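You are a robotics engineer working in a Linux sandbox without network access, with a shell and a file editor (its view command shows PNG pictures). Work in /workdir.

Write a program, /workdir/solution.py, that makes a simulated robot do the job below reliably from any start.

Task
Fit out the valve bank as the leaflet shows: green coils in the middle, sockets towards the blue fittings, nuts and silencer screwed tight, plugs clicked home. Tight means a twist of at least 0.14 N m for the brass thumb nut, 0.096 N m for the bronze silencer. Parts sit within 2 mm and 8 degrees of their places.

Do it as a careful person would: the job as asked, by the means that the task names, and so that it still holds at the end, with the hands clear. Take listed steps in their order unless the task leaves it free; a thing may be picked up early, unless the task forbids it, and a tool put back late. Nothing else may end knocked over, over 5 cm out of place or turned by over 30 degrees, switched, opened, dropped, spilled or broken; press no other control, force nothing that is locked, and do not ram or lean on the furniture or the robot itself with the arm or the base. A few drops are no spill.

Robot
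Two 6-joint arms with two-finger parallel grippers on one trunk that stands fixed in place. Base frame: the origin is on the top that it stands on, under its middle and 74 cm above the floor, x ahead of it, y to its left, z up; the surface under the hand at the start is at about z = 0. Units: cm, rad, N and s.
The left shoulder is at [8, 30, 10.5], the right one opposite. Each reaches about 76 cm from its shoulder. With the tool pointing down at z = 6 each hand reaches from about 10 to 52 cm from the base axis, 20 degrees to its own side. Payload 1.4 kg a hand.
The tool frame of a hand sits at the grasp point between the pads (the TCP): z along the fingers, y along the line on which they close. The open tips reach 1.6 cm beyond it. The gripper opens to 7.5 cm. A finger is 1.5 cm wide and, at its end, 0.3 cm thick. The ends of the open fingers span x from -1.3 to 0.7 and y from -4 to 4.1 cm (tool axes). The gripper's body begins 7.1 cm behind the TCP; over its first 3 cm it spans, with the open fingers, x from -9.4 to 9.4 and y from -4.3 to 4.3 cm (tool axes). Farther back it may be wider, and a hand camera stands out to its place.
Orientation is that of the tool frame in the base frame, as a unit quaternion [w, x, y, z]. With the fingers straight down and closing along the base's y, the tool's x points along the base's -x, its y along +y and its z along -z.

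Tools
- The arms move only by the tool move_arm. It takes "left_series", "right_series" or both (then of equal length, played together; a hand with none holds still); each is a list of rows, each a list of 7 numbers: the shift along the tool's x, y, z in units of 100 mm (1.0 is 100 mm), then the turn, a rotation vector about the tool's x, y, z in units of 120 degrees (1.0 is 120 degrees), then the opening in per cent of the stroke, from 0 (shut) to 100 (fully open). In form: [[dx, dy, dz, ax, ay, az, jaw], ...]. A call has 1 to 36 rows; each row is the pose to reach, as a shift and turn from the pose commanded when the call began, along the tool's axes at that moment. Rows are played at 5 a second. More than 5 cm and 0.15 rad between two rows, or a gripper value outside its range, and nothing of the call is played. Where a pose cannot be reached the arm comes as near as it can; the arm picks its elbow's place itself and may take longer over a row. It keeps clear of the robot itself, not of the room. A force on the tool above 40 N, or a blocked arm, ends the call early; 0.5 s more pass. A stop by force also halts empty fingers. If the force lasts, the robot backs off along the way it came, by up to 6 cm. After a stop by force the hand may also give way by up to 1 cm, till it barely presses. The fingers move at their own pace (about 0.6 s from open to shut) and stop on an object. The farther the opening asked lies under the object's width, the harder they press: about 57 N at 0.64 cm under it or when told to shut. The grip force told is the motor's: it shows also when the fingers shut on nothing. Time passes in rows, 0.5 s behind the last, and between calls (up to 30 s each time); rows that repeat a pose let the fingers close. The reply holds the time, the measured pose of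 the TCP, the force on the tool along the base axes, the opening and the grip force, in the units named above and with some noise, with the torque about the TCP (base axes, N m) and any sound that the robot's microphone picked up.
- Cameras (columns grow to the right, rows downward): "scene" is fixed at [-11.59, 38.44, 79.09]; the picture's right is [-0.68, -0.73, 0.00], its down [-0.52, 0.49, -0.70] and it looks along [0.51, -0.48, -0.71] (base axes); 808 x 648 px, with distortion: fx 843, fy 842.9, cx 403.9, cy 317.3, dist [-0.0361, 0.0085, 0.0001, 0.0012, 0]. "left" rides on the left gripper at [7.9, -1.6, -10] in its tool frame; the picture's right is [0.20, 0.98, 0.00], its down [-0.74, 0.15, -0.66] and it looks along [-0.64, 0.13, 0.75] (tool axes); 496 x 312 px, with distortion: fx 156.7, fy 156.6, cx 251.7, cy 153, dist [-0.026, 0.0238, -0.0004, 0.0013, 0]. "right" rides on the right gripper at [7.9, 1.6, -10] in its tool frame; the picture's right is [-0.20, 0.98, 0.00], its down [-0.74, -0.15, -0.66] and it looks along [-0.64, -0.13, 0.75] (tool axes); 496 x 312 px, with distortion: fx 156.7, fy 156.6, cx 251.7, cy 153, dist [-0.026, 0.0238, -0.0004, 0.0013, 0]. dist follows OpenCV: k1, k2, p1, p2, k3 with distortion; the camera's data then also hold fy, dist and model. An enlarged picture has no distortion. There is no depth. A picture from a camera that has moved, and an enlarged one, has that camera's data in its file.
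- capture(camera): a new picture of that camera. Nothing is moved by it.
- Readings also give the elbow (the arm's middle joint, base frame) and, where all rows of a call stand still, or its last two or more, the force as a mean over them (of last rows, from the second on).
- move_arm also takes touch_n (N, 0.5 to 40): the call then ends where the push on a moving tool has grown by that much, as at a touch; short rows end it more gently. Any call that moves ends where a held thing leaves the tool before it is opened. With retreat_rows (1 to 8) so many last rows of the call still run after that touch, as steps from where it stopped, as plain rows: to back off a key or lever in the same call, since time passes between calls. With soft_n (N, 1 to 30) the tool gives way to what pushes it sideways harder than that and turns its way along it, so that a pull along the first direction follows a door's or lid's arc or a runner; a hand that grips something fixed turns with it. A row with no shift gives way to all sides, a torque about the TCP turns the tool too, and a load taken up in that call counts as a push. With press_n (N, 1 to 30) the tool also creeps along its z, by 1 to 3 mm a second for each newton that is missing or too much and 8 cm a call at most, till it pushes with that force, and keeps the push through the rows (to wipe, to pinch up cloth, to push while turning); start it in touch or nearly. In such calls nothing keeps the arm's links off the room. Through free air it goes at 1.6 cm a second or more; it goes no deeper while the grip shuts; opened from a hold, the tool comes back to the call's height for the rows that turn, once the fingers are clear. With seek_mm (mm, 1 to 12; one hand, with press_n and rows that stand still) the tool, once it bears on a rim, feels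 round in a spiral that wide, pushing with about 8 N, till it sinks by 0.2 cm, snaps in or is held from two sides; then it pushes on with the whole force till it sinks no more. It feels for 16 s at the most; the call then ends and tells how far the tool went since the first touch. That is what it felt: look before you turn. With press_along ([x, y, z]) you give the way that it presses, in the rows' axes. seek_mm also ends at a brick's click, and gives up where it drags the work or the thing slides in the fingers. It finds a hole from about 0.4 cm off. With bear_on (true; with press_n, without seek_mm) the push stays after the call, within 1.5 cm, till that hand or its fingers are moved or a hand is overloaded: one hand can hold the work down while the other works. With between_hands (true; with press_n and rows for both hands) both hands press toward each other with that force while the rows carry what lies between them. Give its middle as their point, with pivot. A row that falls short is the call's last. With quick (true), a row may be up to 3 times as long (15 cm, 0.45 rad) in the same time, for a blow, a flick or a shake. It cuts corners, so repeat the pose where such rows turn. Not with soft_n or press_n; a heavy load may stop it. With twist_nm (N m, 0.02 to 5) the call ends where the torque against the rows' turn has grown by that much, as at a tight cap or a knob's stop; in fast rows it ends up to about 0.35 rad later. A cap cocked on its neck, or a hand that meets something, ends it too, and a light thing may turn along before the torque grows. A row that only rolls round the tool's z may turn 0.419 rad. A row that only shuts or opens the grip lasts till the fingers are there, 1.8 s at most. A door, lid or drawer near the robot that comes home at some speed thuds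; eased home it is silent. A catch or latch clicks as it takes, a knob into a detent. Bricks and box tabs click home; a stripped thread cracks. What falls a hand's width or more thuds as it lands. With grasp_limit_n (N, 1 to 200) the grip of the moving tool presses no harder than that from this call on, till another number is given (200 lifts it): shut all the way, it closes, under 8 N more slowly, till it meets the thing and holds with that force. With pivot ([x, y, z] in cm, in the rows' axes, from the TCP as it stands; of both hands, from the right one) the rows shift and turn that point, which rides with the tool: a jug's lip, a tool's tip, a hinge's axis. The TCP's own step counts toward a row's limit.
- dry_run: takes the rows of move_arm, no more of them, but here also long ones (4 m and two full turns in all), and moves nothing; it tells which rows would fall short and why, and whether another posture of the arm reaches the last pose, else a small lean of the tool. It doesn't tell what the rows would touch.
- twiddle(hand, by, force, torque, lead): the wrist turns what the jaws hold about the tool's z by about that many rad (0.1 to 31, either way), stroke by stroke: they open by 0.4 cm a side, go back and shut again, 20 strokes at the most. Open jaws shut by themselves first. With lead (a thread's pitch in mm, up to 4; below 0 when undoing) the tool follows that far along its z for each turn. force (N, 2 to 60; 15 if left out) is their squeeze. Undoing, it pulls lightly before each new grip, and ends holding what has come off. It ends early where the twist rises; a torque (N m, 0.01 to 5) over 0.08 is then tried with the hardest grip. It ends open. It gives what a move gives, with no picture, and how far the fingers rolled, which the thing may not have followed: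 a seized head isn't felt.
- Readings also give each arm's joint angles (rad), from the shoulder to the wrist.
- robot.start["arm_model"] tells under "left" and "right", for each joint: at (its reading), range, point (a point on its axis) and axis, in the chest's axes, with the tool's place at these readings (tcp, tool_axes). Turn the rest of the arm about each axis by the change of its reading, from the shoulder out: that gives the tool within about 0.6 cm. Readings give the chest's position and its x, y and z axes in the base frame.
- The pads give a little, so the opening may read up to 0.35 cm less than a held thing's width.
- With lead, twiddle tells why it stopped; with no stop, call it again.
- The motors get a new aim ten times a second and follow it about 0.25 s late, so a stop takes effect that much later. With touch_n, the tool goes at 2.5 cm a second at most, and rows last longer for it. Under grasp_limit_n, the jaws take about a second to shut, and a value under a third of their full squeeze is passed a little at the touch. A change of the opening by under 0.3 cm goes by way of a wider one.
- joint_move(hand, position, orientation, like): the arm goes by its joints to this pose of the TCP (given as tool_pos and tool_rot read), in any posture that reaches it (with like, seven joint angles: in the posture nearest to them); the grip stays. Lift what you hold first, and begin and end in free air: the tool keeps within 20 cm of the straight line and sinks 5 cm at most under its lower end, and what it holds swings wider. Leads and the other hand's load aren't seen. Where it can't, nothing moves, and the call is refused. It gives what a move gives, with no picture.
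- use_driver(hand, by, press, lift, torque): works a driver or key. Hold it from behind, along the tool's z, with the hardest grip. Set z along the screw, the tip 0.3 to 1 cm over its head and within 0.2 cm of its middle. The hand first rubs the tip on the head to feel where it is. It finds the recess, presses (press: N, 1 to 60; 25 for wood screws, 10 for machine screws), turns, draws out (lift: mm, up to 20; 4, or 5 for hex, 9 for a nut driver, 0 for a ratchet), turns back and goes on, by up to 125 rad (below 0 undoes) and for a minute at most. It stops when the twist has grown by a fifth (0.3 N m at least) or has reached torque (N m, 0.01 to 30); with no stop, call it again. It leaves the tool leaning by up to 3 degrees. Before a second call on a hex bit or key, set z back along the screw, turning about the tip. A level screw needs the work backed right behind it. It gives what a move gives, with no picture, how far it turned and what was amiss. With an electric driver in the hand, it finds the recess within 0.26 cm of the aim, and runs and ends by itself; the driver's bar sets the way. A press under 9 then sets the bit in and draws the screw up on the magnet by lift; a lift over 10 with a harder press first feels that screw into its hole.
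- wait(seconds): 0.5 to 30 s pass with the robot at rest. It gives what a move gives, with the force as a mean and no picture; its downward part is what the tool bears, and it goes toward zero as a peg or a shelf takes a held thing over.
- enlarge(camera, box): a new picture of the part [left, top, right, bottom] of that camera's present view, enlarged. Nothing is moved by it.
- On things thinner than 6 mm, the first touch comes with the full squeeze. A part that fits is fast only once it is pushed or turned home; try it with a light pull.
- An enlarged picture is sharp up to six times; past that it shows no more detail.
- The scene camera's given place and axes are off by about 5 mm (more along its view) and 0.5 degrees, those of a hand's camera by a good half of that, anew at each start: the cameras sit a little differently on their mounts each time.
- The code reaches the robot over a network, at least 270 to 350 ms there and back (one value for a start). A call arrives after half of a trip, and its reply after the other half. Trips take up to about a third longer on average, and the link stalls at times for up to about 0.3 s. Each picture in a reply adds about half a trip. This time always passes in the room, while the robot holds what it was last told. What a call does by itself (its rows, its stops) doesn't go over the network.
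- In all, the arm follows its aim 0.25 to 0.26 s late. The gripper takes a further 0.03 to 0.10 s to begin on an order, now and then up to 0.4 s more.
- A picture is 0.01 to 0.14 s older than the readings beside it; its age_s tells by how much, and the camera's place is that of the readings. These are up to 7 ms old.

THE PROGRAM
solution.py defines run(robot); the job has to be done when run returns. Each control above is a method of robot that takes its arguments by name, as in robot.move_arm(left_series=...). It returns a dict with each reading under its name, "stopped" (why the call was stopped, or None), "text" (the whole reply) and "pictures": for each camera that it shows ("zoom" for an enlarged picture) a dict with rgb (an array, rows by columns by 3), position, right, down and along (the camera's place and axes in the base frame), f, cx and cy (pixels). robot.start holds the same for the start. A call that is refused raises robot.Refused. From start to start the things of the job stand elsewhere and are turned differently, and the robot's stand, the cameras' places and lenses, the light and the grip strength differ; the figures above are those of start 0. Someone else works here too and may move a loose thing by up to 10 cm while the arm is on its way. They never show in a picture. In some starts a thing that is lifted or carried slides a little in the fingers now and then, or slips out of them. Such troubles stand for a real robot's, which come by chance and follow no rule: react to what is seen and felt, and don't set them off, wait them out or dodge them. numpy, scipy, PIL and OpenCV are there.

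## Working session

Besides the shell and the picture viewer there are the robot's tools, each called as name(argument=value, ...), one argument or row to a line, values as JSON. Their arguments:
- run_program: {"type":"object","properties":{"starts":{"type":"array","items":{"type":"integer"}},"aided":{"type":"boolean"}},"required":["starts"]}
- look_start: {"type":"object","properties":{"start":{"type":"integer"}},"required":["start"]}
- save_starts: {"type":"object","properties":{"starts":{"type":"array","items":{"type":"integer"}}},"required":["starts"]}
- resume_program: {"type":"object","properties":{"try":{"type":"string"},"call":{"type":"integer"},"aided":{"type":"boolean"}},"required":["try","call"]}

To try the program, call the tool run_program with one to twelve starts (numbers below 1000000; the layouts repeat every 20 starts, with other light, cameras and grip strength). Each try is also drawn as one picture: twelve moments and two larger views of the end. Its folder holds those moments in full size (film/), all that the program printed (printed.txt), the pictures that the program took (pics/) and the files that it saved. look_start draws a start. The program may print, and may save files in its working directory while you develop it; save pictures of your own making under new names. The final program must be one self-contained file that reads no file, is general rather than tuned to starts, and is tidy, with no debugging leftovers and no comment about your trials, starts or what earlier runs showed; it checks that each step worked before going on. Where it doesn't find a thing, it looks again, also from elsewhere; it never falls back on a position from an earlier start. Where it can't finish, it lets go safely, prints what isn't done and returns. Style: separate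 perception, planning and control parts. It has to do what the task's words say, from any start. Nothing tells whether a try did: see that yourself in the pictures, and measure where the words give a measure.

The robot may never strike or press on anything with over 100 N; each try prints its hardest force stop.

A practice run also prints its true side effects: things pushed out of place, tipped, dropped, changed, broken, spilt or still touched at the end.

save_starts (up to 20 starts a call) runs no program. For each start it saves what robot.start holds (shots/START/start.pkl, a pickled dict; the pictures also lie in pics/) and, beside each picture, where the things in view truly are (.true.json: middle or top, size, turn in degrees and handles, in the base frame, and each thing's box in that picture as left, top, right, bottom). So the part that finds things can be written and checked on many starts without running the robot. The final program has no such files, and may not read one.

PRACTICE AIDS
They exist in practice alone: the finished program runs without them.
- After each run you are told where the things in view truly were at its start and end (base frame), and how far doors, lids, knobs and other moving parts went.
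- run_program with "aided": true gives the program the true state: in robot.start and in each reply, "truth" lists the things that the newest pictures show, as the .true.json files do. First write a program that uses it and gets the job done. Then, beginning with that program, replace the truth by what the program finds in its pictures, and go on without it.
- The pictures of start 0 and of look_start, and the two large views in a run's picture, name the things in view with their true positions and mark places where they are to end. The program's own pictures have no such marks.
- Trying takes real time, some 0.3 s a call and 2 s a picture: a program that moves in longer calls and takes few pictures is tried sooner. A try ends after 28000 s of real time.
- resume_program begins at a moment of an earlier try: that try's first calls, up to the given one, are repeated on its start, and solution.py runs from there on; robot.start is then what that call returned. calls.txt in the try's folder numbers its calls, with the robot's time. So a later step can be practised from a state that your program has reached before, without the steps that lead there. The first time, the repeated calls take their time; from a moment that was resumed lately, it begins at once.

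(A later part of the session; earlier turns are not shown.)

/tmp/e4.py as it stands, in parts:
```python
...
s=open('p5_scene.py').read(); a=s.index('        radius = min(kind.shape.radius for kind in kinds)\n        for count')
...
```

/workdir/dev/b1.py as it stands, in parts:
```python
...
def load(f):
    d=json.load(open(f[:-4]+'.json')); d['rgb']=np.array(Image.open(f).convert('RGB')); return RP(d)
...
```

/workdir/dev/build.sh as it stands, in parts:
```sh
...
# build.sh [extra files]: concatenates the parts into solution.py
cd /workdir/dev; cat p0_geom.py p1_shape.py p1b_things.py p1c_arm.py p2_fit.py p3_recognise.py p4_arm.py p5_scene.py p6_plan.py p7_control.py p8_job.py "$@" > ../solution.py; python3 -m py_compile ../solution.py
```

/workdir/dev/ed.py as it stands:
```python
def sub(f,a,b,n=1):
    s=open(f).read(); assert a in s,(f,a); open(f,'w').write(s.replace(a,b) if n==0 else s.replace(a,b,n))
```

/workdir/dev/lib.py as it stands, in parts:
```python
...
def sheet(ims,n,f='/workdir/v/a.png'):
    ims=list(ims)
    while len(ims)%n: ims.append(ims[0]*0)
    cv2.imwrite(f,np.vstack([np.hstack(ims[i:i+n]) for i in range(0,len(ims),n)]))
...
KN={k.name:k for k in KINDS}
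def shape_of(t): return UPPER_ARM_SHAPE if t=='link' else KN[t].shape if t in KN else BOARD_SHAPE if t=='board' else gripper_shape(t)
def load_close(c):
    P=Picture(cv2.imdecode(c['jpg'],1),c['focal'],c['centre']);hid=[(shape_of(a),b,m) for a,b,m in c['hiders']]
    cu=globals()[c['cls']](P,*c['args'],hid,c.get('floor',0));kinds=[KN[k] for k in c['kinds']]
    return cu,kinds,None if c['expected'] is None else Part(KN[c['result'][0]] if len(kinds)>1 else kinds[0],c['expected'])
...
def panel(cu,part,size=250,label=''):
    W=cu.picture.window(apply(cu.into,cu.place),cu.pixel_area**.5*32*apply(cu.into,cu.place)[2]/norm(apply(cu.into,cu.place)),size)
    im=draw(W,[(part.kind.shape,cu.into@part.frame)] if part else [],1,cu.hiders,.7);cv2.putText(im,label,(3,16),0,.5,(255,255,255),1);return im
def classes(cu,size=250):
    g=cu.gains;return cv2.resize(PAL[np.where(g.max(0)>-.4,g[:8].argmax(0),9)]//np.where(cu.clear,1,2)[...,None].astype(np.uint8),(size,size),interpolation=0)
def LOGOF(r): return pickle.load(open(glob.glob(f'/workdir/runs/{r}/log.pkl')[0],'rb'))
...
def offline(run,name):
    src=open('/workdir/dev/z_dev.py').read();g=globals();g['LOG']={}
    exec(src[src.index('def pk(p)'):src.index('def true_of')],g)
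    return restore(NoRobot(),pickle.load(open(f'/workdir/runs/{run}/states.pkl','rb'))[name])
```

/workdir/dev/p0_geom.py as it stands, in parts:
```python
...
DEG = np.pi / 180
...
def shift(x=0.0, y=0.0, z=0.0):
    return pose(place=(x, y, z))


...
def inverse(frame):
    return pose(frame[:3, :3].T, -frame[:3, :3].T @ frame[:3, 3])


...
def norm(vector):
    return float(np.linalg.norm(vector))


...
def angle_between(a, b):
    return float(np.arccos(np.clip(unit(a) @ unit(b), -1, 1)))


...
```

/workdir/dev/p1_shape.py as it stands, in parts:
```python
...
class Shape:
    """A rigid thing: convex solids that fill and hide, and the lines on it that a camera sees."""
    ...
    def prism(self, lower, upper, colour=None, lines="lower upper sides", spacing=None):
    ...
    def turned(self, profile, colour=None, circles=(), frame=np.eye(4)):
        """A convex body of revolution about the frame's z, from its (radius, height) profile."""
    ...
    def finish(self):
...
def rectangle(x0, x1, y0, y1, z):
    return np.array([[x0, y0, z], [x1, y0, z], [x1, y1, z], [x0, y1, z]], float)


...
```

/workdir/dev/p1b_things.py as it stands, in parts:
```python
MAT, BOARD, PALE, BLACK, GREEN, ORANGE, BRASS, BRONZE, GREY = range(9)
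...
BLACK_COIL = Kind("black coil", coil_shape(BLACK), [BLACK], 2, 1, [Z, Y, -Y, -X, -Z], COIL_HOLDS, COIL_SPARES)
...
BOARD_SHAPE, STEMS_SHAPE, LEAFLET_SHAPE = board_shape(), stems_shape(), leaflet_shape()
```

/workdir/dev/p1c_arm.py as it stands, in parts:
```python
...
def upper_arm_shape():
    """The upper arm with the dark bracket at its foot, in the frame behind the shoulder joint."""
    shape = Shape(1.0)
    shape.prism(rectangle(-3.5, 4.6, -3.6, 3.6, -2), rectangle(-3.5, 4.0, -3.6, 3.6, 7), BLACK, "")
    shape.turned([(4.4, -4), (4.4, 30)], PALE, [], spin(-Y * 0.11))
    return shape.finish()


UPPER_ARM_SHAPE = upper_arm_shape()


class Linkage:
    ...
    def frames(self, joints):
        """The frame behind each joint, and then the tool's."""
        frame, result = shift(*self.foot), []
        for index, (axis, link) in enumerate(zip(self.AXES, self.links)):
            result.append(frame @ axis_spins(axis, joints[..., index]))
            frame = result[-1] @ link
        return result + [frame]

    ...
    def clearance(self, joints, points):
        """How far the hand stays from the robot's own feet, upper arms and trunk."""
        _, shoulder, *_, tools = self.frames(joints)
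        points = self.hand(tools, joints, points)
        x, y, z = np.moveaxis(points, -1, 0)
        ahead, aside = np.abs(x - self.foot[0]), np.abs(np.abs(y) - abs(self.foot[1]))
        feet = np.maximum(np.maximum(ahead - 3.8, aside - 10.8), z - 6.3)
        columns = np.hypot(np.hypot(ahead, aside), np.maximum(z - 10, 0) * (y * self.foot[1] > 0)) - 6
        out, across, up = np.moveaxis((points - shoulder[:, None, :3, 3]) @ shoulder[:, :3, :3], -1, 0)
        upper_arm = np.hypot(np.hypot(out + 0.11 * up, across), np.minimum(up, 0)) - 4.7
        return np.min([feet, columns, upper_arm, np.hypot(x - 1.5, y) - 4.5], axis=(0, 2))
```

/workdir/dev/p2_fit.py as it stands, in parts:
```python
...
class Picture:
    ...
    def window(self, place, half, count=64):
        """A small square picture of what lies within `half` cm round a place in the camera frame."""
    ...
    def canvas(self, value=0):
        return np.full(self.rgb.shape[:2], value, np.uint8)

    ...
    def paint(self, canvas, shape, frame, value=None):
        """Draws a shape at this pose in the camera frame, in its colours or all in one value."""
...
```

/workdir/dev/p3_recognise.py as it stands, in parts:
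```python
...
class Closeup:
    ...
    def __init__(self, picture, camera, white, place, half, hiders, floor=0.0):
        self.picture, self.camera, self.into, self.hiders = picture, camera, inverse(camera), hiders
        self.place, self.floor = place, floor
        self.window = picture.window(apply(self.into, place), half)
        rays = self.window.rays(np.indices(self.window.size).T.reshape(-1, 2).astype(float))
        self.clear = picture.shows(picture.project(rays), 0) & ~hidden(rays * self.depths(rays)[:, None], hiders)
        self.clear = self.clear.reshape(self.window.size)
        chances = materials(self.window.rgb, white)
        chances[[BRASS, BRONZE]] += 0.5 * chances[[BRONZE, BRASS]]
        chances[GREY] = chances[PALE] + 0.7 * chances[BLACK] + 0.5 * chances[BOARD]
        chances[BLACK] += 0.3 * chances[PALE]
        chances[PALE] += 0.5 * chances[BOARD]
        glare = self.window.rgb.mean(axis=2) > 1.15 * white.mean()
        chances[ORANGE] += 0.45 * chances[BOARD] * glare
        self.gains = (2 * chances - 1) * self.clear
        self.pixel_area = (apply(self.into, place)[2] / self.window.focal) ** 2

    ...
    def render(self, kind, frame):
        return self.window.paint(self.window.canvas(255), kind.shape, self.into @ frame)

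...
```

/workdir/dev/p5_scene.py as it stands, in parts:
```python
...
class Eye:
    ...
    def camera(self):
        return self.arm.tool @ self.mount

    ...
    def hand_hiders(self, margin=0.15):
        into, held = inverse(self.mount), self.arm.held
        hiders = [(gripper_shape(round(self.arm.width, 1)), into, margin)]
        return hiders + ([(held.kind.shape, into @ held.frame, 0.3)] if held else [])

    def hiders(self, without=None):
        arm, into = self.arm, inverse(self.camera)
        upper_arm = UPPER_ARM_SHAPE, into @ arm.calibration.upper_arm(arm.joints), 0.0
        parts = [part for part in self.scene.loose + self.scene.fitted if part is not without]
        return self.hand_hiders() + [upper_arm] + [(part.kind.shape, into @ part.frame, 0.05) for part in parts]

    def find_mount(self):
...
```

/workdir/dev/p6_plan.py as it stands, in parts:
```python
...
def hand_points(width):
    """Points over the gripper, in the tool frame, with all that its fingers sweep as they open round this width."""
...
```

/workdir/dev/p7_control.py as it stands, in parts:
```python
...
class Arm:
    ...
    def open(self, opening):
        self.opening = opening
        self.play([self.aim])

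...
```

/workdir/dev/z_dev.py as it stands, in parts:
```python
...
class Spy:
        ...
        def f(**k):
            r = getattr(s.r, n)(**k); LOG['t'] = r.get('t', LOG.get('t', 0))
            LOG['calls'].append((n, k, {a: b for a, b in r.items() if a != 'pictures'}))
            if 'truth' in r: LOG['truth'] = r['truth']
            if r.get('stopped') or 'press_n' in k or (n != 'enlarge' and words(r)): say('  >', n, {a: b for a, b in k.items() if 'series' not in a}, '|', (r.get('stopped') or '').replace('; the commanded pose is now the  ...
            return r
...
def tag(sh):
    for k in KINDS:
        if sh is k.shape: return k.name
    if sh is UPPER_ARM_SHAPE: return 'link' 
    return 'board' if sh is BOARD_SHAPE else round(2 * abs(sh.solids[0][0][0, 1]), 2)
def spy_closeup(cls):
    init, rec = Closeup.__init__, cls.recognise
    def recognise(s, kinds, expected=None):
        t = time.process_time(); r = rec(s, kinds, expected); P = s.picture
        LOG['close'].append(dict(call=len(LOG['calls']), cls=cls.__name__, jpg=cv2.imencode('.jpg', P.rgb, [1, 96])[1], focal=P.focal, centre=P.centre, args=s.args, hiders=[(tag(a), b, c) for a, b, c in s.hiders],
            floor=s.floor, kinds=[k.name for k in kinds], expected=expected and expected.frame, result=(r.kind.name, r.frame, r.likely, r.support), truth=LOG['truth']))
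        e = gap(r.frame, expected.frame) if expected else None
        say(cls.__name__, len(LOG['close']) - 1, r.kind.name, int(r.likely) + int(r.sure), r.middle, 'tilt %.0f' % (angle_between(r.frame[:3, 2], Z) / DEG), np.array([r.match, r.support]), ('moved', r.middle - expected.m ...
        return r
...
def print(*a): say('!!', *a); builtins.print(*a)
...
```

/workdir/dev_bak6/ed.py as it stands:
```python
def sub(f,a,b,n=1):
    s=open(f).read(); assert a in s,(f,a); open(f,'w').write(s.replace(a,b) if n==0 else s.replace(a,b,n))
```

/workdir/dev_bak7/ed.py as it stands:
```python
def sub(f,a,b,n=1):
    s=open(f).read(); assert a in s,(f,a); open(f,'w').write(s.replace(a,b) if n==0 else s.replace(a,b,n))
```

View /workdir/runs/031_start85/film.png

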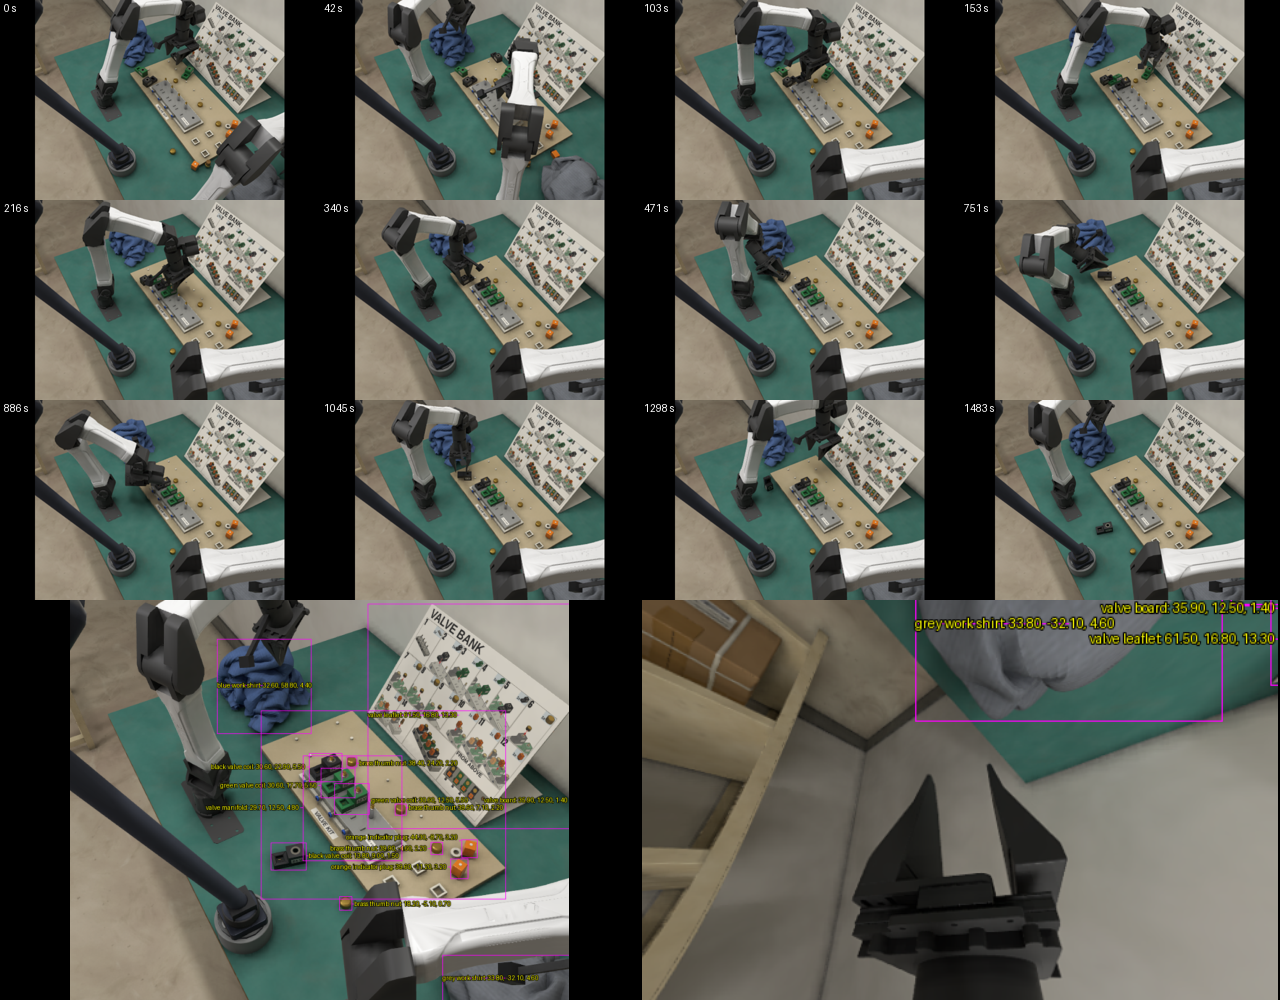

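```bash
cd /workdir/dev; cat > an18.py <<'E'
from lib import *
L=LOGOF('031_start85'); st=pickle.load(open('/workdir/runs/031_start85/states.pkl','rb')); name=list(st)[-1]; print(name)
job=offline('031_start85',name); a=job.arms[1]
for m in L['marks']:
    if 664<=m[0]<=680:
        q=m[4]; F=a.linkage.frames(q); print(m[0],m[1],'q',q,'elbow',F[2][:3,3],'wrist1',F[3][:3,3],'wrist',F[4][:3,3],'tool',F[-1][:3,3],'F',m[6],'clr',a.linkage.clearance(q[None],hand_points(3.0)))
print(a.linkage.lengths,a.linkage.low,a.linkage.high)
L=LOGOF('031_start81')
for m in L['marks']:
    if 1143<=m[0]<=1147:
        print(m[0],m[1],'from',m[2],'aim',m[3][-1],'got',m[4],m[5][:3,3],m[6],len(m[3]))
print(L['calls'][1143][2]['text'][:1500])
E
python3 an18.py; grep -h "leant\|touch" /workdir/runs/031_start85/calls.txt | head -3
```

```text
down 679
664 right q [ 1.68  0.83  1.09  1.59  0.7  -1.06] elbow [ 3.61 -8.58 28.26] wrist1 [ 0.99 14.95 19.57] wrist [ 1.29 12.26 12.68] tool [15.48  8.04  3.92] F [-0.3, -1.3, -0.8] clr [2.1]
668 right q [ 1.68  0.88  1.01  1.67  0.71 -1.04] elbow [ 3.62 -7.79 27.35] wrist1 [ 1.07 16.03 19.45] wrist [ 1.39 13.06 12.67] tool [15.67  8.43  4.28] F [-0.7, 6.6, -0.5] clr [1.89]
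669 right q [ 1.68  0.88  1.01  1.66  0.71 -1.04] elbow [ 3.63 -7.8  27.37] wrist1 [ 1.09 16.02 19.47] wrist [ 1.41 13.08 12.69] tool [15.7   8.49  4.29] F [0.5, 0.5, -1.0] clr [1.86]
670 right q [ 1.68  0.88  1.01  1.67  0.71 -1.04] elbow [ 3.62 -7.76 27.31] wrist1 [ 1.06 16.06 19.43] wrist [ 1.39 13.06 12.66] tool [15.72  8.42  4.37] F [0.7, -4.3, -1.3] clr [1.86]
674 right q [ 1.67  0.87  1.02  1.65  0.69 -1.06] elbow [ 3.77 -7.96 27.58] wrist1 [ 1.35 15.86 19.63] wrist [ 1.65 12.97 12.82] tool [15.7   8.31  4.07] F [1.8, -5.5, -0.9] clr [1.71]
675 right q [ 1.67  0.87  1.02  1.65  0.68 -1.07] elbow [ 3.78 -7.99 27.61] wrist1 [ 1.38 15.86 19.74] wrist [ 1.67 13.   12.91] tool [15.66  8.35  4.06] F [0.8, -1.0, -0.2] clr [1.72]
676 right q [ 1.67  0.87  1.02  1.66  0.69 -1.07] elbow [ 3.77 -7.93 27.54] wrist1 [ 1.37 15.89 19.62] wrist [ 1.66 12.98 12.82] tool [15.71  8.29  4.08] F [-0.2, 0.7, -0.3] clr [1.69]
677 right q [ 1.67  0.87  1.02  1.66  0.69 -1.06] elbow [ 3.76 -7.92 27.52] wrist1 [ 1.34 15.9  19.56] wrist [ 1.64 12.98 12.76] tool [15.69  8.29  4.02] F [-0.6, 0.4, 3.3] clr [1.72]
678 right q [ 1.67  0.87  1.02  1.66  0.69 -1.06] elbow [ 3.72 -7.92 27.53] wrist1 [ 1.26 15.86 19.51] wrist [ 1.57 12.88 12.74] tool [15.65  8.13  4.08] F [-1.8, -1.0, 3.7] clr [1.78]
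679 right q [ 1.67  0.83  0.99  1.72  0.69 -1.06] elbow [ 3.83 -8.65 28.35] wrist1 [ 1.34 15.7  22.26] wrist [ 1.63 12.86 15.43] tool [15.72  8.29  6.68] F [-0.1, -0.7, -1.7] clr [1.71]
680 right q [-0.42 -0.09  1.29  1.6   0.01  0.01] elbow [  5.64 -29.83  36.8 ] wrist1 [ 27.06 -39.48  45.98] wrist [ 29.34 -40.51  39.01] tool [ 30.64 -41.29  21.88] F [5.1, -1.2, 4.8] clr [9.94]
[ 2.   26.4  25.22  7.41] [-2.58 -1.54 -0.21 -1.3  -1.54 -2.06] [3.02 2.06 2.81 1.78 1.54 2.06]
1145 right from [ 0.35 -0.11  1.88  1.13  0.08  0.67] aim [1.03 0.57 0.96 1.41 0.14 1.03] got [1.04 0.53 0.92 1.44 0.13 1.02] [-2.24  5.24 11.25] [0.1, -0.7, 6.3] 18
1146 right from [1.04 0.53 0.92 1.44 0.13 1.02] aim [1.04 0.55 0.83 1.52 0.13 1.02] got [1.03 0.54 0.85 1.51 0.13 1.02] [-2.25  5.19 12.97] [-3.2, -5.3, -2.7] 5
t: 2476.0
left_tool_pos: [30.49, 41.4, 21.73]
left_tool_rot: [0.168, -0.211, 0.962, 0.039]
left_wrist_force: [1.2, -0.5, 1.0]
left_ft_torque: [-0.01, 0.01, -0.02]
left_gripper_width: 7.47
left_grasp_force: 0.1
left_joint angles: [-0.435, -0.094, 0.0, 1.539, 1.353, 1.573, -0.003]
left_elbow: [5.36, 29.73, 36.56]
right_tool_pos: [27.22, 8.79, 11.76]
right_tool_rot: [0.119, 0.002, 0.99, 0.07]
right_wrist_force: [0.1, -0.7, 6.3]
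right_ft_torque: [-0.26, 0.03, -0.02]
right_gripper_width: 2.02
right_grasp_force: 49.5
right_joint angles: [1.035, 0.534, 0.0, 1.166, 1.197, 1.703, 1.023]
right_elbow: [13.83, -16.62, 33.13]
right joints allow a turn about the tool's z of: [0.873, -3.142]
chest position: [0.02, 0.0, 10.51]
chest axes: [[1.0, 0.0, 0.0001], [0.0, 1.0, 0.0], [-0.0001, 0.0, 1.0]]
```

```bash
cd /workdir/dev; python3 - <<'E'
from ed import sub
sub('p1c_arm.py','''        """How far the hand stays from the robot's own feet, upper arms and trunk."""
        _, shoulder, *_, tools = self.frames(joints)
''','''        """How far the hand stays from the robot's own feet, upper arms and trunk, and the forearm from the trunk."""
        _, shoulder, elbow, wrist, *_, tools = self.frames(joints)
        forearm = np.linalg.norm(np.linspace(elbow[:, :2, 3], wrist[:, :2, 3], 8), axis=2).min(axis=0) - 6
''')
sub('p1c_arm.py','''        return np.min([feet, columns, upper_arm, np.hypot(x - 1.5, y) - 4.5], axis=(0, 2))''','''        return np.minimum(np.min([feet, columns, upper_arm, np.hypot(x - 1.5, y) - 4.5], axis=(0, 2)), forearm)''')
E
cat > an19.py <<'E'
from lib import *
B=[];P=[];M=[]
for r in sorted(glob.glob('/workdir/runs/029_*')+glob.glob('/workdir/runs/03[01]_*')):
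    try: L=LOGOF(r.split('/')[-1])
    except Exception as e: continue
    for i,c in enumerate(L['close']):
        if c['result'][0]!='black coil' or c['result'][3]<.68: continue
        cu,kinds,ex=load_close(c); im=cu.render(BLACK_COIL,c['result'][1]); w=c['args'][1]
        red,g,b=np.moveaxis(np.log((cu.window.rgb+4.)/(w+4)),-1,0); f=np.stack([red-g,b-g,(red+g+b)/3],-1)
        m=cv2.erode(np.uint8((im==BLACK)&cu.clear),np.ones((3,3)))>0
        if m.sum()<50: continue
        B.append(f[m][::5]); M.append((r[-11:],i,c['cls'],cu.gains[BLACK][m].mean(),np.percentile(f[m][:,2],80)))
        if c['cls']!='HeldCloseup':
            bm=cu.window.paint(cu.window.canvas(255),BOARD_SHAPE,cu.into); m=cv2.erode(np.uint8((bm==PALE)&(im==255)&cu.clear),np.ones((3,3)))>0
            P.append(f[m][::2])
    del L
B=np.vstack(B);P=np.vstack(P); pickle.dump((B,P,M),open('/tmp/bp.pkl','wb'))
e=np.arange(-2.6,.5,.2)
for lo in e:
    a=B[(B[:,2]>=lo)&(B[:,2]<lo+.2)]; p=P[(P[:,2]>=lo)&(P[:,2]<lo+.2)]
    print('%.1f black %.3f'%(lo,len(a)/len(B)),np.median(a[:,:2],0) if len(a) else '',a[:,:2].std(0) if len(a) else '','| pale %.3f'%(len(p)/len(P)),np.median(p[:,:2],0) if len(p) else '',p[:,:2].std(0) if len(p) else '')
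print(len(M),np.percentile([m[3] for m in M],[1,3,10,25,50]))
E
python3 an19.py
```

```text
-2.6 black 0.019 [-0.08  0.19] [0.12 0.11] | pale 0.000 [-1.04 -0.5 ] [0.6  0.33]
-2.4 black 0.033 [-0.08  0.19] [0.1 0.1] | pale 0.000 [-1.03 -0.4 ] [0.48 0.26]
-2.2 black 0.051 [-0.08  0.19] [0.1  0.09] | pale 0.001 [-0.06  0.2 ] [0.5  0.29]
-2.0 black 0.086 [-0.08  0.18] [0.09 0.08] | pale 0.001 [-0.1   0.17] [0.48 0.28]
-1.8 black 0.125 [-0.07  0.18] [0.08 0.07] | pale 0.003 [-0.47 -0.14] [0.44 0.24]
-1.6 black 0.168 [-0.07  0.19] [0.06 0.08] | pale 0.005 [-0.56 -0.18] [0.39 0.21]
-1.4 black 0.198 [-0.07  0.19] [0.05 0.07] | pale 0.007 [-0.32 -0.04] [0.33 0.25]
-1.2 black 0.162 [-0.07  0.2 ] [0.04 0.08] | pale 0.011 [-0.09  0.1 ] [0.27 0.2 ]
-1.0 black 0.083 [-0.07  0.2 ] [0.04 0.1 ] | pale 0.027 [-0.06  0.12] [0.19 0.14]
-0.8 black 0.031 [-0.07  0.19] [0.04 0.13] | pale 0.059 [-0.06  0.13] [0.06 0.08]
-0.6 black 0.010 [-0.07  0.19] [0.06 0.2 ] | pale 0.102 [-0.06  0.15] [0.03 0.06]
-0.4 black 0.004 [-0.07  0.18] [0.05 0.2 ] | pale 0.174 [-0.07  0.16] [0.02 0.04]
-0.2 black 0.001 [ 0.05 -0.38] [0.07 0.29] | pale 0.262 [-0.07  0.17] [0.01 0.03]
0.0 black 0.000 [-0.01  0.06] [0.02 0.16] | pale 0.244 [-0.08  0.17] [0.01 0.02]
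0.2 black 0.000 [-0.03  0.1 ] [0.02 0.03] | pale 0.099 [-0.08  0.17] [0.01 0.02]
0.4 black 0.000   | pale 0.005 [-0.09  0.2 ] [0.01 0.02]
490 [-0.12  0.27  0.62  0.81  0.89]
```

```bash
cd /workdir/dev; cat > an20.py <<'E'
from lib import *
S=[]
for r in sorted(glob.glob('/workdir/runs/029_*')+glob.glob('/workdir/runs/03[01]_*')):
    try: L=LOGOF(r.split('/')[-1])
    except Exception as e: continue
    n=0
    for i,c in enumerate(L['close']):
        if c['kinds']!=['black coil']: continue
        T=[(np.array(t['centre'])-L['site'],t['tilt'],t['yaw']) for t in c['truth'] if t['name']=='black valve coil']
        c={k:v for k,v in c.items() if k!='truth'}; c.update(T=T,name='%s:%d'%(r.split('/')[-1],i)); S.append(c)
    del L
print(len(S),{k:sum(c['cls']==k for c in S) for k in ('Closeup','HeldCloseup','SeatCloseup')}); pickle.dump(S,open('/tmp/black.pkl','wb'))
E
python3 an20.py
cat > an21.py <<'E'
from lib import *
S=[c for c in pickle.load(open('/tmp/black.pkl','rb')) if c['cls']=='Closeup'][int(sys.argv[2])::2]; out={}
for c in S:
    cu,kinds,ex=load_close(c); p=cu.recognise(kinds,ex)
    t=min(c['T'],key=lambda t:norm(t[0]-cu.place),default=None); there=t is not None and norm(t[0]-cu.place)<3.5
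    tilt=angle_between(p.frame[:3,2],Z)/DEG
    good=there and norm(t[0]-p.middle)<.8 and abs(tilt-t[1])<12
    out[c['name']]=(there,good,p.likely if ex else p.sure,ex is not None,p.match,p.support)
pickle.dump(out,open('/tmp/bl_%s_%s.pkl'%tuple(sys.argv[1:3]),'wb'))
E
cat > an22.py <<'E'
import pickle,sys,collections
for n in sys.argv[1:]:
    o={**pickle.load(open(f'/tmp/bl_{n}_0.pkl','rb')),**pickle.load(open(f'/tmp/bl_{n}_1.pkl','rb'))}
    for ex in (True,False):
        C=collections.Counter(('right' if g else 'wrong pose' if t else 'nothing')+(' taken' if a else ' refused') for t,g,a,e,*_ in o.values() if e==ex); print(n,'expected' if ex else 'stray',dict(sorted(C.items())))
E
time (timeout 550 python3 an21.py old 0 & timeout 550 python3 an21.py old 1; wait); python3 an22.py old
```

```text
634 {'Closeup': 337, 'HeldCloseup': 245, 'SeatCloseup': 52}
old expected {'right refused': 1, 'right taken': 119, 'wrong pose refused': 6, 'wrong pose taken': 25}
old stray {'nothing refused': 39, 'nothing taken': 8, 'right refused': 7, 'right taken': 113, 'wrong pose refused': 10, 'wrong pose taken': 9}
real	2m9.771s
user	4m13.375s
sys	0m1.504s
```

```bash
cd /workdir/dev; cp p3_recognise.py /tmp/p3_old.py; python3 - <<'E'
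from ed import sub
sub('p3_recognise.py','''        chances[BLACK] += 0.3 * chances[PALE]
        chances[PALE] += 0.5 * chances[BOARD]
        glare = self.window.rgb.mean(axis=2) > 1.15 * white.mean()
        chances[ORANGE] += 0.45 * chances[BOARD] * glare
''','''        brightness = self.window.rgb.mean(axis=2) / white.mean()
        chances[BLACK] += np.interp(brightness, (0.5, 0.8), (0.85, 0.3)).astype(np.float32) * chances[PALE]
        chances[PALE] += 0.5 * chances[BOARD]
        chances[ORANGE] += 0.45 * chances[BOARD] * (brightness > 1.15)
''')
E
(timeout 550 python3 an21.py new 0 & timeout 550 python3 an21.py new 1; wait); python3 an22.py old new
python3 - <<'E'
import pickle
o={**pickle.load(open('/tmp/bl_old_0.pkl','rb')),**pickle.load(open('/tmp/bl_old_1.pkl','rb'))}
n={**pickle.load(open('/tmp/bl_new_0.pkl','rb')),**pickle.load(open('/tmp/bl_new_1.pkl','rb'))}
for k in sorted(n):
    if (n[k][2] and not n[k][1]) or (o[k][1] and not n[k][1]): print(k,'ex' if n[k][3] else 'stray','there',n[k][0],'old',o[k][1:3],'%.2f %.2f'%o[k][4:],'new',n[k][1:3],'%.2f %.2f'%n[k][4:])
E
```

```text
old expected {'right refused': 1, 'right taken': 119, 'wrong pose refused': 6, 'wrong pose taken': 25}
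old stray {'nothing refused': 39, 'nothing taken': 8, 'right refused': 7, 'right taken': 113, 'wrong pose refused': 10, 'wrong pose taken': 9}
new expected {'right refused': 1, 'right taken': 134, 'wrong pose refused': 4, 'wrong pose taken': 12}
new stray {'nothing refused': 34, 'nothing taken': 13, 'right refused': 5, 'right taken': 113, 'wrong pose refused': 12, 'wrong pose taken': 9}
029_start55:11 stray there False old (False, np.False_) 0.45 0.45 new (False, True) 0.78 0.57
029_start55:12 stray there False old (False, True) 0.73 0.64 new (False, True) 0.86 0.64
029_start55:23 stray there True old (True, True) 0.76 0.71 new (False, False) 0.75 0.32
029_start55:27 ex there True old (False, np.True_) 0.30 0.69 new (False, np.True_) 0.39 0.51
029_start55:28 ex there True old (False, True) 0.71 0.78 new (False, True) 0.78 0.78
030_start60:18 stray there True old (False, np.True_) 0.48 0.62 new (False, np.True_) 0.48 0.62
030_start65:38 stray there False old (False, False) 0.84 0.36 new (False, True) 0.80 0.48
030_start65:41 stray there False old (False, True) 0.82 0.51 new (False, True) 0.82 0.50
030_start65:42 ex there True old (False, True) 0.70 0.66 new (False, np.True_) 0.08 0.67
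030_start65:43 ex there True old (False, True) 0.82 0.55 new (False, True) 0.60 0.65
030_start65:56 stray there False old (False, False) 0.69 0.37 new (False, True) 0.69 0.46
030_start65:60 stray there False old (False, np.False_) 0.55 0.33 new (False, np.True_) 0.63 0.69
030_start65:67 stray there False old (False, True) 0.77 0.43 new (False, True) 0.82 0.42
030_start65:70 stray there False old (False, True) 0.81 0.41 new (False, True) 0.88 0.43
030_start65:71 ex there True old (True, np.True_) 0.25 0.44 new (False, False) 0.45 0.28
030_start68:44 stray there True old (False, np.True_) 0.59 0.67 new (False, True) 0.66 0.67
030_start68:45 stray there True old (False, np.True_) 0.59 0.63 new (False, True) 0.68 0.66
030_start68:46 ex there True old (False, np.True_) 0.43 0.78 new (False, True) 0.69 0.47
030_start68:52 stray there True old (True, True) 0.75 0.82 new (False, True) 0.83 0.68
030_start68:53 stray there True old (False, True) 0.77 0.66 new (False, True) 0.81 0.66
030_start68:55 stray there True old (False, True) 0.87 0.56 new (False, True) 0.88 0.56
030_start68:56 ex there True old (False, True) 0.58 0.58 new (False, True) 0.50 0.53
030_start73:1 stray there False old (False, True) 0.77 0.53 new (False, True) 0.75 0.54
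031_start85:104 ex there True old (False, np.True_) 0.31 0.74 new (False, True) 0.55 0.86
031_start85:112 stray there False old (False, np.False_) 0.20 0.60 new (False, np.True_) 0.46 0.87
031_start85:133 stray there True old (False, True) 0.66 0.59 new (False, True) 0.73 0.59
031_start85:136 stray there False old (False, np.False_) 0.53 0.24 new (False, True) 0.71 0.61
031_start85:139 stray there False old (False, True) 0.69 0.54 new (False, True) 0.70 0.54
031_start85:146 stray there True old (False, np.True_) 0.62 0.66 new (False, True) 0.67 0.66
031_start85:47 stray there True old (False, np.False_) 0.42 0.62 new (False, np.True_) 0.49 0.66
031_start85:48 stray there False old (False, np.False_) 0.25 0.69 new (False, np.True_) 0.47 0.75
031_start85:60 ex there True old (False, True) 0.70 0.53 new (False, True) 0.75 0.53
031_start85:61 ex there True old (False, True) 0.80 0.46 new (False, True) 0.70 0.46
031_start85:66 ex there True old (False, np.True_) 0.16 0.55 new (False, np.True_) 0.42 0.49
031_start85:72 ex there True old (False, np.True_) 0.19 0.54 new (False, True) 0.58 0.87
031_start85:96 ex there True old (False, np.True_) 0.07 0.56 new (False, True) 0.64 0.82
031_start88:49 stray there True old (True, True) 0.78 0.82 new (False, np.False_) 0.30 0.71
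```

```bash
cd /workdir/dev; cat > cw.py <<'E'
from lib import *
S={c['name']:c for c in pickle.load(open('/tmp/black.pkl','rb'))}; ims=[]
for a in sys.argv[1:]:
    c=S[a]; cu,kinds,ex=load_close(c); p=cu.recognise(kinds,ex)
    print(a,p.middle,'tilt %.0f'%(angle_between(p.frame[:3,2],Z)/DEG),'%.2f %.2f'%(p.match,p.support),'truth',c['T'],'cam',cu.camera[:3,3])
    ims.append(np.vstack([panel(cu,None,190,a[-6:]),panel(cu,p,190),classes(cu,190)]))
sheet(ims,len(ims))
E
python3 cw.py 031_start85:{72,66,112,48,136,139} 031_start88:49 030_start68:52
```

```text
031_start85:72 [-3.24 20.56  3.05] tilt 168 0.58 0.87 truth [(array([-3.1, 20.8,  3. ]), 180, 60.0), (array([ 0.2, 10.4,  5.5]), 0, -91.0)] cam [-2.95 22.82 19.71]
031_start85:66 [ 8.16 23.21  3.  ] tilt 90 0.42 0.49 truth [(array([ 8.2, 23.2,  3. ]), 180, -2.0), (array([ 0.2, 10.4,  5.5]), 0, -91.0)] cam [10.09 24.03 19.65]
031_start85:112 [-21.89  10.04   2.82] tilt 109 0.46 0.87 truth [(array([-3.2, 20.9,  3. ]), 180, 60.0), (array([ 0.2, 10.4,  5.5]), 0, -91.0)] cam [-5.14 15.8  23.89]
031_start85:48 [-22.87  10.03   2.79] tilt 27 0.47 0.75 truth [(array([-10.6,   9.2,   1.5]), 90, 127.0), (array([ 0.2, 10.4,  5.5]), 0, -91.0)] cam [-5.28 15.87 23.86]
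031_start85:136 [-21.34  14.28   3.74] tilt 74 0.71 0.61 truth [(array([-11.8,  20.2,   3.2]), 90, -178.0), (array([ 0.2, 10.4,  5.5]), 0, -91.0)] cam [-13.89  22.68  23.84]
031_start85:139 [-11.36  22.28   3.18] tilt 79 0.70 0.54 truth [(array([-11.8,  20.2,   3.2]), 90, -178.0), (array([ 0.2, 10.4,  5.5]), 0, -91.0)] cam [-16.43   2.25  23.88]
031_start88:49 [-0.22 -5.2   5.51] tilt 180 0.30 0.71 truth [(array([ 0.2, 10.4,  5.5]), 0, -91.0), (array([ 0.2, -5.2,  5.5]), 0, -90.0)] cam [-9.23 -6.58 20.37]
030_start68:52 [13.89 -2.31  3.2 ] tilt 19 0.83 0.68 truth [(array([ 0.2, 10.4,  5.5]), 0, -91.0), (array([14. , -2.5,  3. ]), 159, -100.0)] cam [-12.9   10.64  27.88]
```

View /workdir/v/a.png

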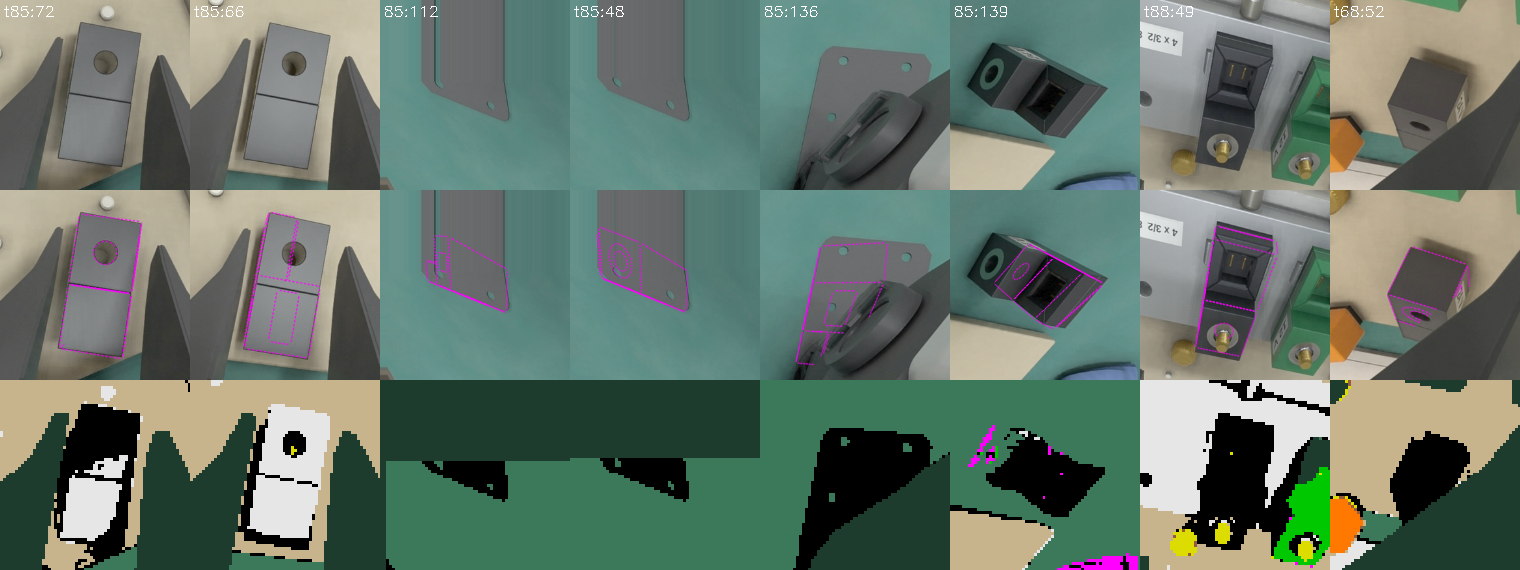

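```bash
cd /workdir/dev; python3 - <<'E'
from ed import sub
sub('p3_recognise.py','(0.5, 0.8), (0.85, 0.3)','(0.62, 0.85), (0.75, 0.3)')
sub('p1c_arm.py','''UPPER_ARM_SHAPE = upper_arm_shape()
''','''def foot_shape():
    """The dark plate and column on which an arm stands."""
    shape = Shape(1.0)
    shape.prism(rectangle(-4, 4, -10.8, 10.8, 0), rectangle(-4, 4, -10.8, 10.8, 0.4), BLACK, "")
    shape.turned([(4.2, 0), (4.2, 9)], BLACK, [])
    return shape.finish()


UPPER_ARM_SHAPE, FOOT_SHAPE = upper_arm_shape(), foot_shape()
''')
sub('p5_scene.py','''        arm, into = self.arm, inverse(self.camera)
        upper_arm = UPPER_ARM_SHAPE, into @ arm.calibration.upper_arm(arm.joints), 0.0
        parts = [part for part in self.scene.loose + self.scene.fitted if part is not without]
        return self.hand_hiders() + [upper_arm] + [(part.kind.shape, into @ part.frame, 0.05) for part in parts]
''','''        calibration, into, (x, y, _) = self.arm.calibration, inverse(self.camera), self.arm.linkage.foot
        things = [(FOOT_SHAPE, calibration.stand @ shift(x, side * y)) for side in (-1, 1)]
        things += [(UPPER_ARM_SHAPE, calibration.upper_arm(self.arm.joints))]
        things += [(part.kind.shape, part.frame) for part in self.scene.loose + self.scene.fitted if part is not without]
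        return self.hand_hiders() + [(shape, into @ frame, 0.05) for shape, frame in things]
''')
sub('z_dev.py',"""    if sh is UPPER_ARM_SHAPE: return 'link' 
""","""    if sh is UPPER_ARM_SHAPE: return 'link' 
    if sh is FOOT_SHAPE: return 'foot'
""")
sub('lib.py',"UPPER_ARM_SHAPE if t=='link' else","UPPER_ARM_SHAPE if t=='link' else FOOT_SHAPE if t=='foot' else")
E
awk 'length>120' p[0-9]*.py; (timeout 550 python3 an21.py n2 0 & timeout 550 python3 an21.py n2 1; wait); python3 an22.py old new n2; cat p1_shape.py | sed -n 1,123p | grep -n "def " 
```

```text
        things += [(part.kind.shape, part.frame) for part in self.scene.loose + self.scene.fitted if part is not without]
old expected {'right refused': 1, 'right taken': 119, 'wrong pose refused': 6, 'wrong pose taken': 25}
old stray {'nothing refused': 39, 'nothing taken': 8, 'right refused': 7, 'right taken': 113, 'wrong pose refused': 10, 'wrong pose taken': 9}
new expected {'right refused': 1, 'right taken': 134, 'wrong pose refused': 4, 'wrong pose taken': 12}
new stray {'nothing refused': 34, 'nothing taken': 13, 'right refused': 5, 'right taken': 113, 'wrong pose refused': 12, 'wrong pose taken': 9}
n2 expected {'right refused': 1, 'right taken': 136, 'wrong pose refused': 4, 'wrong pose taken': 10}
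n2 stray {'nothing refused': 33, 'nothing taken': 14, 'right refused': 4, 'right taken': 114, 'wrong pose refused': 13, 'wrong pose taken': 8}
11:    def __init__(self, spacing):
18:    def solid(self, corners, colour=None):
23:    def line(self, start, end, spacing=None):
30:    def loop(self, corners, spacing=None):
34:    def circle(self, radius, height, frame=np.eye(4)):
39:    def prism(self, lower, upper, colour=None, lines="lower upper sides", spacing=None):
49:    def turned(self, profile, colour=None, circles=(), frame=np.eye(4)):
60:    def mark(self, outline, normal, colour, lines=True):
65:    def spot(self, radius, height, normal, colour):
69:    def finish(self):
79:    def outline(self, eye):
92:    def hides(self, eye, points, margin=-0.025):
101:    def patches(self, eye):
107:    def distance(self, points):
113:def ring(radius, height, count):
118:def rectangle(x0, x1, y0, y1, z):
122:def square(half, z, x=0.0, y=0.0):
```

```bash
cd /workdir/dev; python3 - <<'E'
from ed import sub
sub('p5_scene.py','''        things = [(FOOT_SHAPE, calibration.stand @ shift(x, side * y)) for side in (-1, 1)]
        things += [(UPPER_ARM_SHAPE, calibration.upper_arm(self.arm.joints))]
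        things += [(part.kind.shape, part.frame) for part in self.scene.loose + self.scene.fitted if part is not without]
''','''        parts = [part for part in self.scene.loose + self.scene.fitted if part is not without]
        things = [(FOOT_SHAPE, calibration.stand @ shift(x, side * y)) for side in (-1, 1)]
        things += [(UPPER_ARM_SHAPE, calibration.upper_arm(self.arm.joints))]
        things += [(part.kind.shape, part.frame) for part in parts]
''')
E
awk 'length>120' p[0-9]*.py; sed -n 75,112p p1_shape.py; grep -n "def hidden" -A12 p2_fit.py p1_shape.py; python3 - <<'E'
import pickle
n={**pickle.load(open('/tmp/bl_n2_0.pkl','rb')),**pickle.load(open('/tmp/bl_n2_1.pkl','rb'))}
for k in sorted(n):
    if (n[k][2] and not n[k][1]): print(k,'ex' if n[k][3] else 'stray','there',n[k][0],'%.2f %.2f'%n[k][4:])
E
```

```text
        self.middle = (self.corners.min(axis=0) + self.corners.max(axis=0)) / 2
        self.radius = np.linalg.norm(self.corners - self.middle, axis=1).max()
        return self

    def outline(self, eye):
        """All line samples, with those where the turned surfaces curve away from an eye at this place."""
        centre, axis, radius, slope = self.limbs[:, :3], self.limbs[:, 3:6], self.limbs[:, 6:7], self.limbs[:, 7:]
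        along = np.sum((eye - centre) * axis, axis=1, keepdims=True)
        across = eye - centre - along * axis
        cosine = np.clip((radius + slope * along) / np.linalg.norm(across, axis=1, keepdims=True), -1, 1)
        points, tangents = [self.points], [self.tangents]
        for side in (-1, 1):
            out = cosine * unit(across) + side * np.sqrt(1 - cosine ** 2) * np.cross(axis, unit(across))
            points.append(centre + radius * out * (np.abs(cosine) < 1))
            tangents.append(unit(axis + slope * out))
        return np.vstack(points), np.vstack(tangents)

    def hides(self, eye, points, margin=-0.025):
        """Which points lie, for this eye, in or behind the solids grown by the margin."""
        room = (margin - self.planes[:, 3] - self.planes[:, :3] @ eye).astype(np.float32)
        rate = (points - eye).astype(np.float32) @ self.planes[:, :3].T.astype(np.float32)
        reach = room / np.where(np.abs(rate) < 1e-6, np.float32(1e-6), rate)
        enters = np.maximum.reduceat(np.where(rate <= -1e-6, reach, np.float32(0)), self.firsts, axis=1)
        leaves = np.minimum.reduceat(np.where(rate > -1e-6, reach, np.float32(1)), self.firsts, axis=1)
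        return (np.maximum(enters, 0) < np.minimum(leaves, 1)).any(axis=1)

    def patches(self, eye):
        """The convex patches that an eye at this place sees, with their colours, the farthest first."""
        solids = sorted(self.solids, key=lambda solid: -norm(solid[0].mean(axis=0) - eye))
        marks = [(outline, colour) for outline, normal, colour in self.marks if (eye - outline[0]) @ normal > 0]
        return [(corners, colour) for corners, _, colour in solids] + marks

    def distance(self, points):
        """How far points are from the solids, at the least; negative inside."""
        heights = points @ self.planes[:, :3].T + self.planes[:, 3]
        return np.maximum.reduceat(heights, self.firsts, axis=1).min(axis=1)


p2_fit.py:81:def hidden(points, hiders):
p2_fit.py-82-    """Which points in the camera frame lie behind one of the hiders, each a shape, its pose and a margin."""
p2_fit.py-83-    result = np.zeros(len(points), bool)
p2_fit.py-84-    for shape, frame, margin in hiders:
p2_fit.py-85-        near = np.linalg.norm(np.cross(unit(points), apply(frame, shape.middle)), axis=1) < shape.radius + 2 * margin
p2_fit.py-86-        if near.any():
p2_fit.py-87-            into = inverse(frame)
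p2_fit.py-88-            result[near] |= shape.hides(into[:3, 3], apply(into, points[near]), margin)
p2_fit.py-89-    return result
p2_fit.py-90-
p2_fit.py-91-
p2_fit.py-92-def seen_lines(shape, frame, hiders=()):
p2_fit.py-93-    """The line samples of a shape at this pose in the camera frame that nothing hides, in the shape's own frame."""
029_start55:11 stray there False 0.71 0.57
029_start55:12 stray there False 0.84 0.64
029_start55:27 ex there True 0.34 0.63
029_start55:28 ex there True 0.78 0.78
030_start60:18 stray there True 0.48 0.62
030_start65:38 stray there False 0.79 0.48
030_start65:41 stray there False 0.84 0.51
030_start65:42 ex there True 0.07 0.67
030_start65:43 ex there True 0.58 0.65
030_start65:56 stray there False 0.68 0.46
030_start65:60 stray there False 0.65 0.69
030_start65:67 stray there False 0.81 0.43
030_start65:70 stray there False 0.87 0.43
030_start68:44 stray there True 0.65 0.67
030_start68:45 stray there True 0.67 0.67
030_start68:46 ex there True 0.64 0.47
030_start68:53 stray there True 0.81 0.66
030_start68:55 stray there True 0.88 0.56
030_start68:56 ex there True 0.50 0.53
030_start73:1 stray there False 0.78 0.53
031_start85:104 ex there True 0.56 0.86
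031_start85:112 stray there False 0.41 0.87
031_start85:131 stray there False 0.68 0.45
031_start85:133 stray there True 0.71 0.59
031_start85:136 stray there False 0.66 0.61
031_start85:139 stray there False 0.70 0.54
031_start85:146 stray there True 0.66 0.66
031_start85:47 stray there True 0.46 0.66
031_start85:48 stray there False 0.42 0.75
031_start85:60 ex there True 0.74 0.57
031_start85:61 ex there True 0.67 0.51
031_start85:96 ex there True 0.61 0.82
```

```bash
cd /workdir/dev; grep -n "def paint" -A22 p2_fit.py; cat > cw2.py <<'E'
from lib import *
S={c['name']:c for c in pickle.load(open('/tmp/black.pkl','rb'))}; ims=[]
job=offline('031_start85','coil 3'); st=job.arms[0].calibration.stand; print(st[:3,3],job.arms[0].linkage.foot)
for a in sys.argv[1:]:
    c=S[a]; into=inverse(c['args'][0]); c['hiders']=c['hiders']+[('foot',into@st@shift(8,s*30),.05) for s in (-1,1)]
    cu,kinds,ex=load_close(c); p=cu.recognise(kinds,ex)
    print(a,p.middle,'tilt %.0f'%(angle_between(p.frame[:3,2],Z)/DEG),'%.2f %.2f'%(p.match,p.support),p.sure,'truth',c['T'][0])
    ims.append(np.vstack([panel(cu,None,190,a[-6:]),panel(cu,p,190),classes(cu,190)]))
sheet(ims,len(ims))
E
python3 cw2.py 031_start85:{112,48,136,131,96,104,60,61}
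```

```text
37:    def paint(self, canvas, shape, frame, value=None):
38-        """Draws a shape at this pose in the camera frame, in its colours or all in one value."""
39-        for corners, colour in shape.patches(inverse(frame)[:3, 3]):
40-            pixels = self.project(cut_at_lens(apply(frame, corners)))
41-            if len(pixels) > 2:
42-                hull = cv2.convexHull(np.round(pixels * 8).astype(np.int32))
43-                cv2.fillConvexPoly(canvas, hull, colour if value is None else value, shift=3)
44-        return canvas
45-
46-    def edge_profiles(self, pixels, normals, reach):
47-        """The contrast across lines through the pixels, for offsets from -reach to reach along the normals."""
48-        offsets = np.arange(-reach - 1, reach + 2)[None, :, None]
49-        colours = 0
50-        for sideways in (-1.3, 0, 1.3):
51-            grid = (pixels + sideways * normals[:, ::-1] * (1, -1))[:, None] + offsets * normals[:, None]
52-            colours = colours + cv2.remap(self.smooth, grid.astype(np.float32), None, cv2.INTER_LINEAR,
53-                                          borderMode=cv2.BORDER_REPLICATE) / 3
54-        change = colours[:, 2:] - colours[:, :-2]
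55-        change -= 0.55 * change.mean(axis=2, keepdims=True)
56-        level = colours.mean(axis=(1, 2))[:, None]
57-        return np.linalg.norm(change, axis=2) / (2.0 + 0.035 * level)
58-
59-
[-30.86 -12.5   -0.02] [ 6.   30.01 10.51]
031_start85:112 [-22.22   9.92   2.47] tilt 109 0.36 0.79 True truth (array([-3.2, 20.9,  3. ]), 180, 60.0)
031_start85:48 [-22.88  10.03   2.79] tilt 27 0.35 0.74 True truth (array([-10.6,   9.2,   1.5]), 90, 127.0)
031_start85:136 [-21.66  13.06   3.88] tilt 111 0.33 0.54 False truth (array([-11.8,  20.2,   3.2]), 90, -178.0)
031_start85:131 [-21.35  21.81   3.88] tilt 36 0.36 0.28 False truth (array([-11.8,  20.2,   3.2]), 90, -178.0)
031_start85:96 [-2.28 21.15  3.32] tilt 167 0.61 0.82 True truth (array([-2.1, 21.3,  3. ]), 180, 59.0)
031_start85:104 [-3.41 20.52  3.16] tilt 167 0.56 0.86 True truth (array([-3.1, 20.7,  3. ]), 180, 30.0)
031_start85:60 [-6.07  3.81  4.84] tilt 135 0.74 0.57 True truth (array([-8. ,  2.6,  2.5]), 126, 123.0)
031_start85:61 [-7.44  2.91  5.16] tilt 129 0.67 0.51 True truth (array([-8. ,  2.6,  2.5]), 126, 123.0)
```

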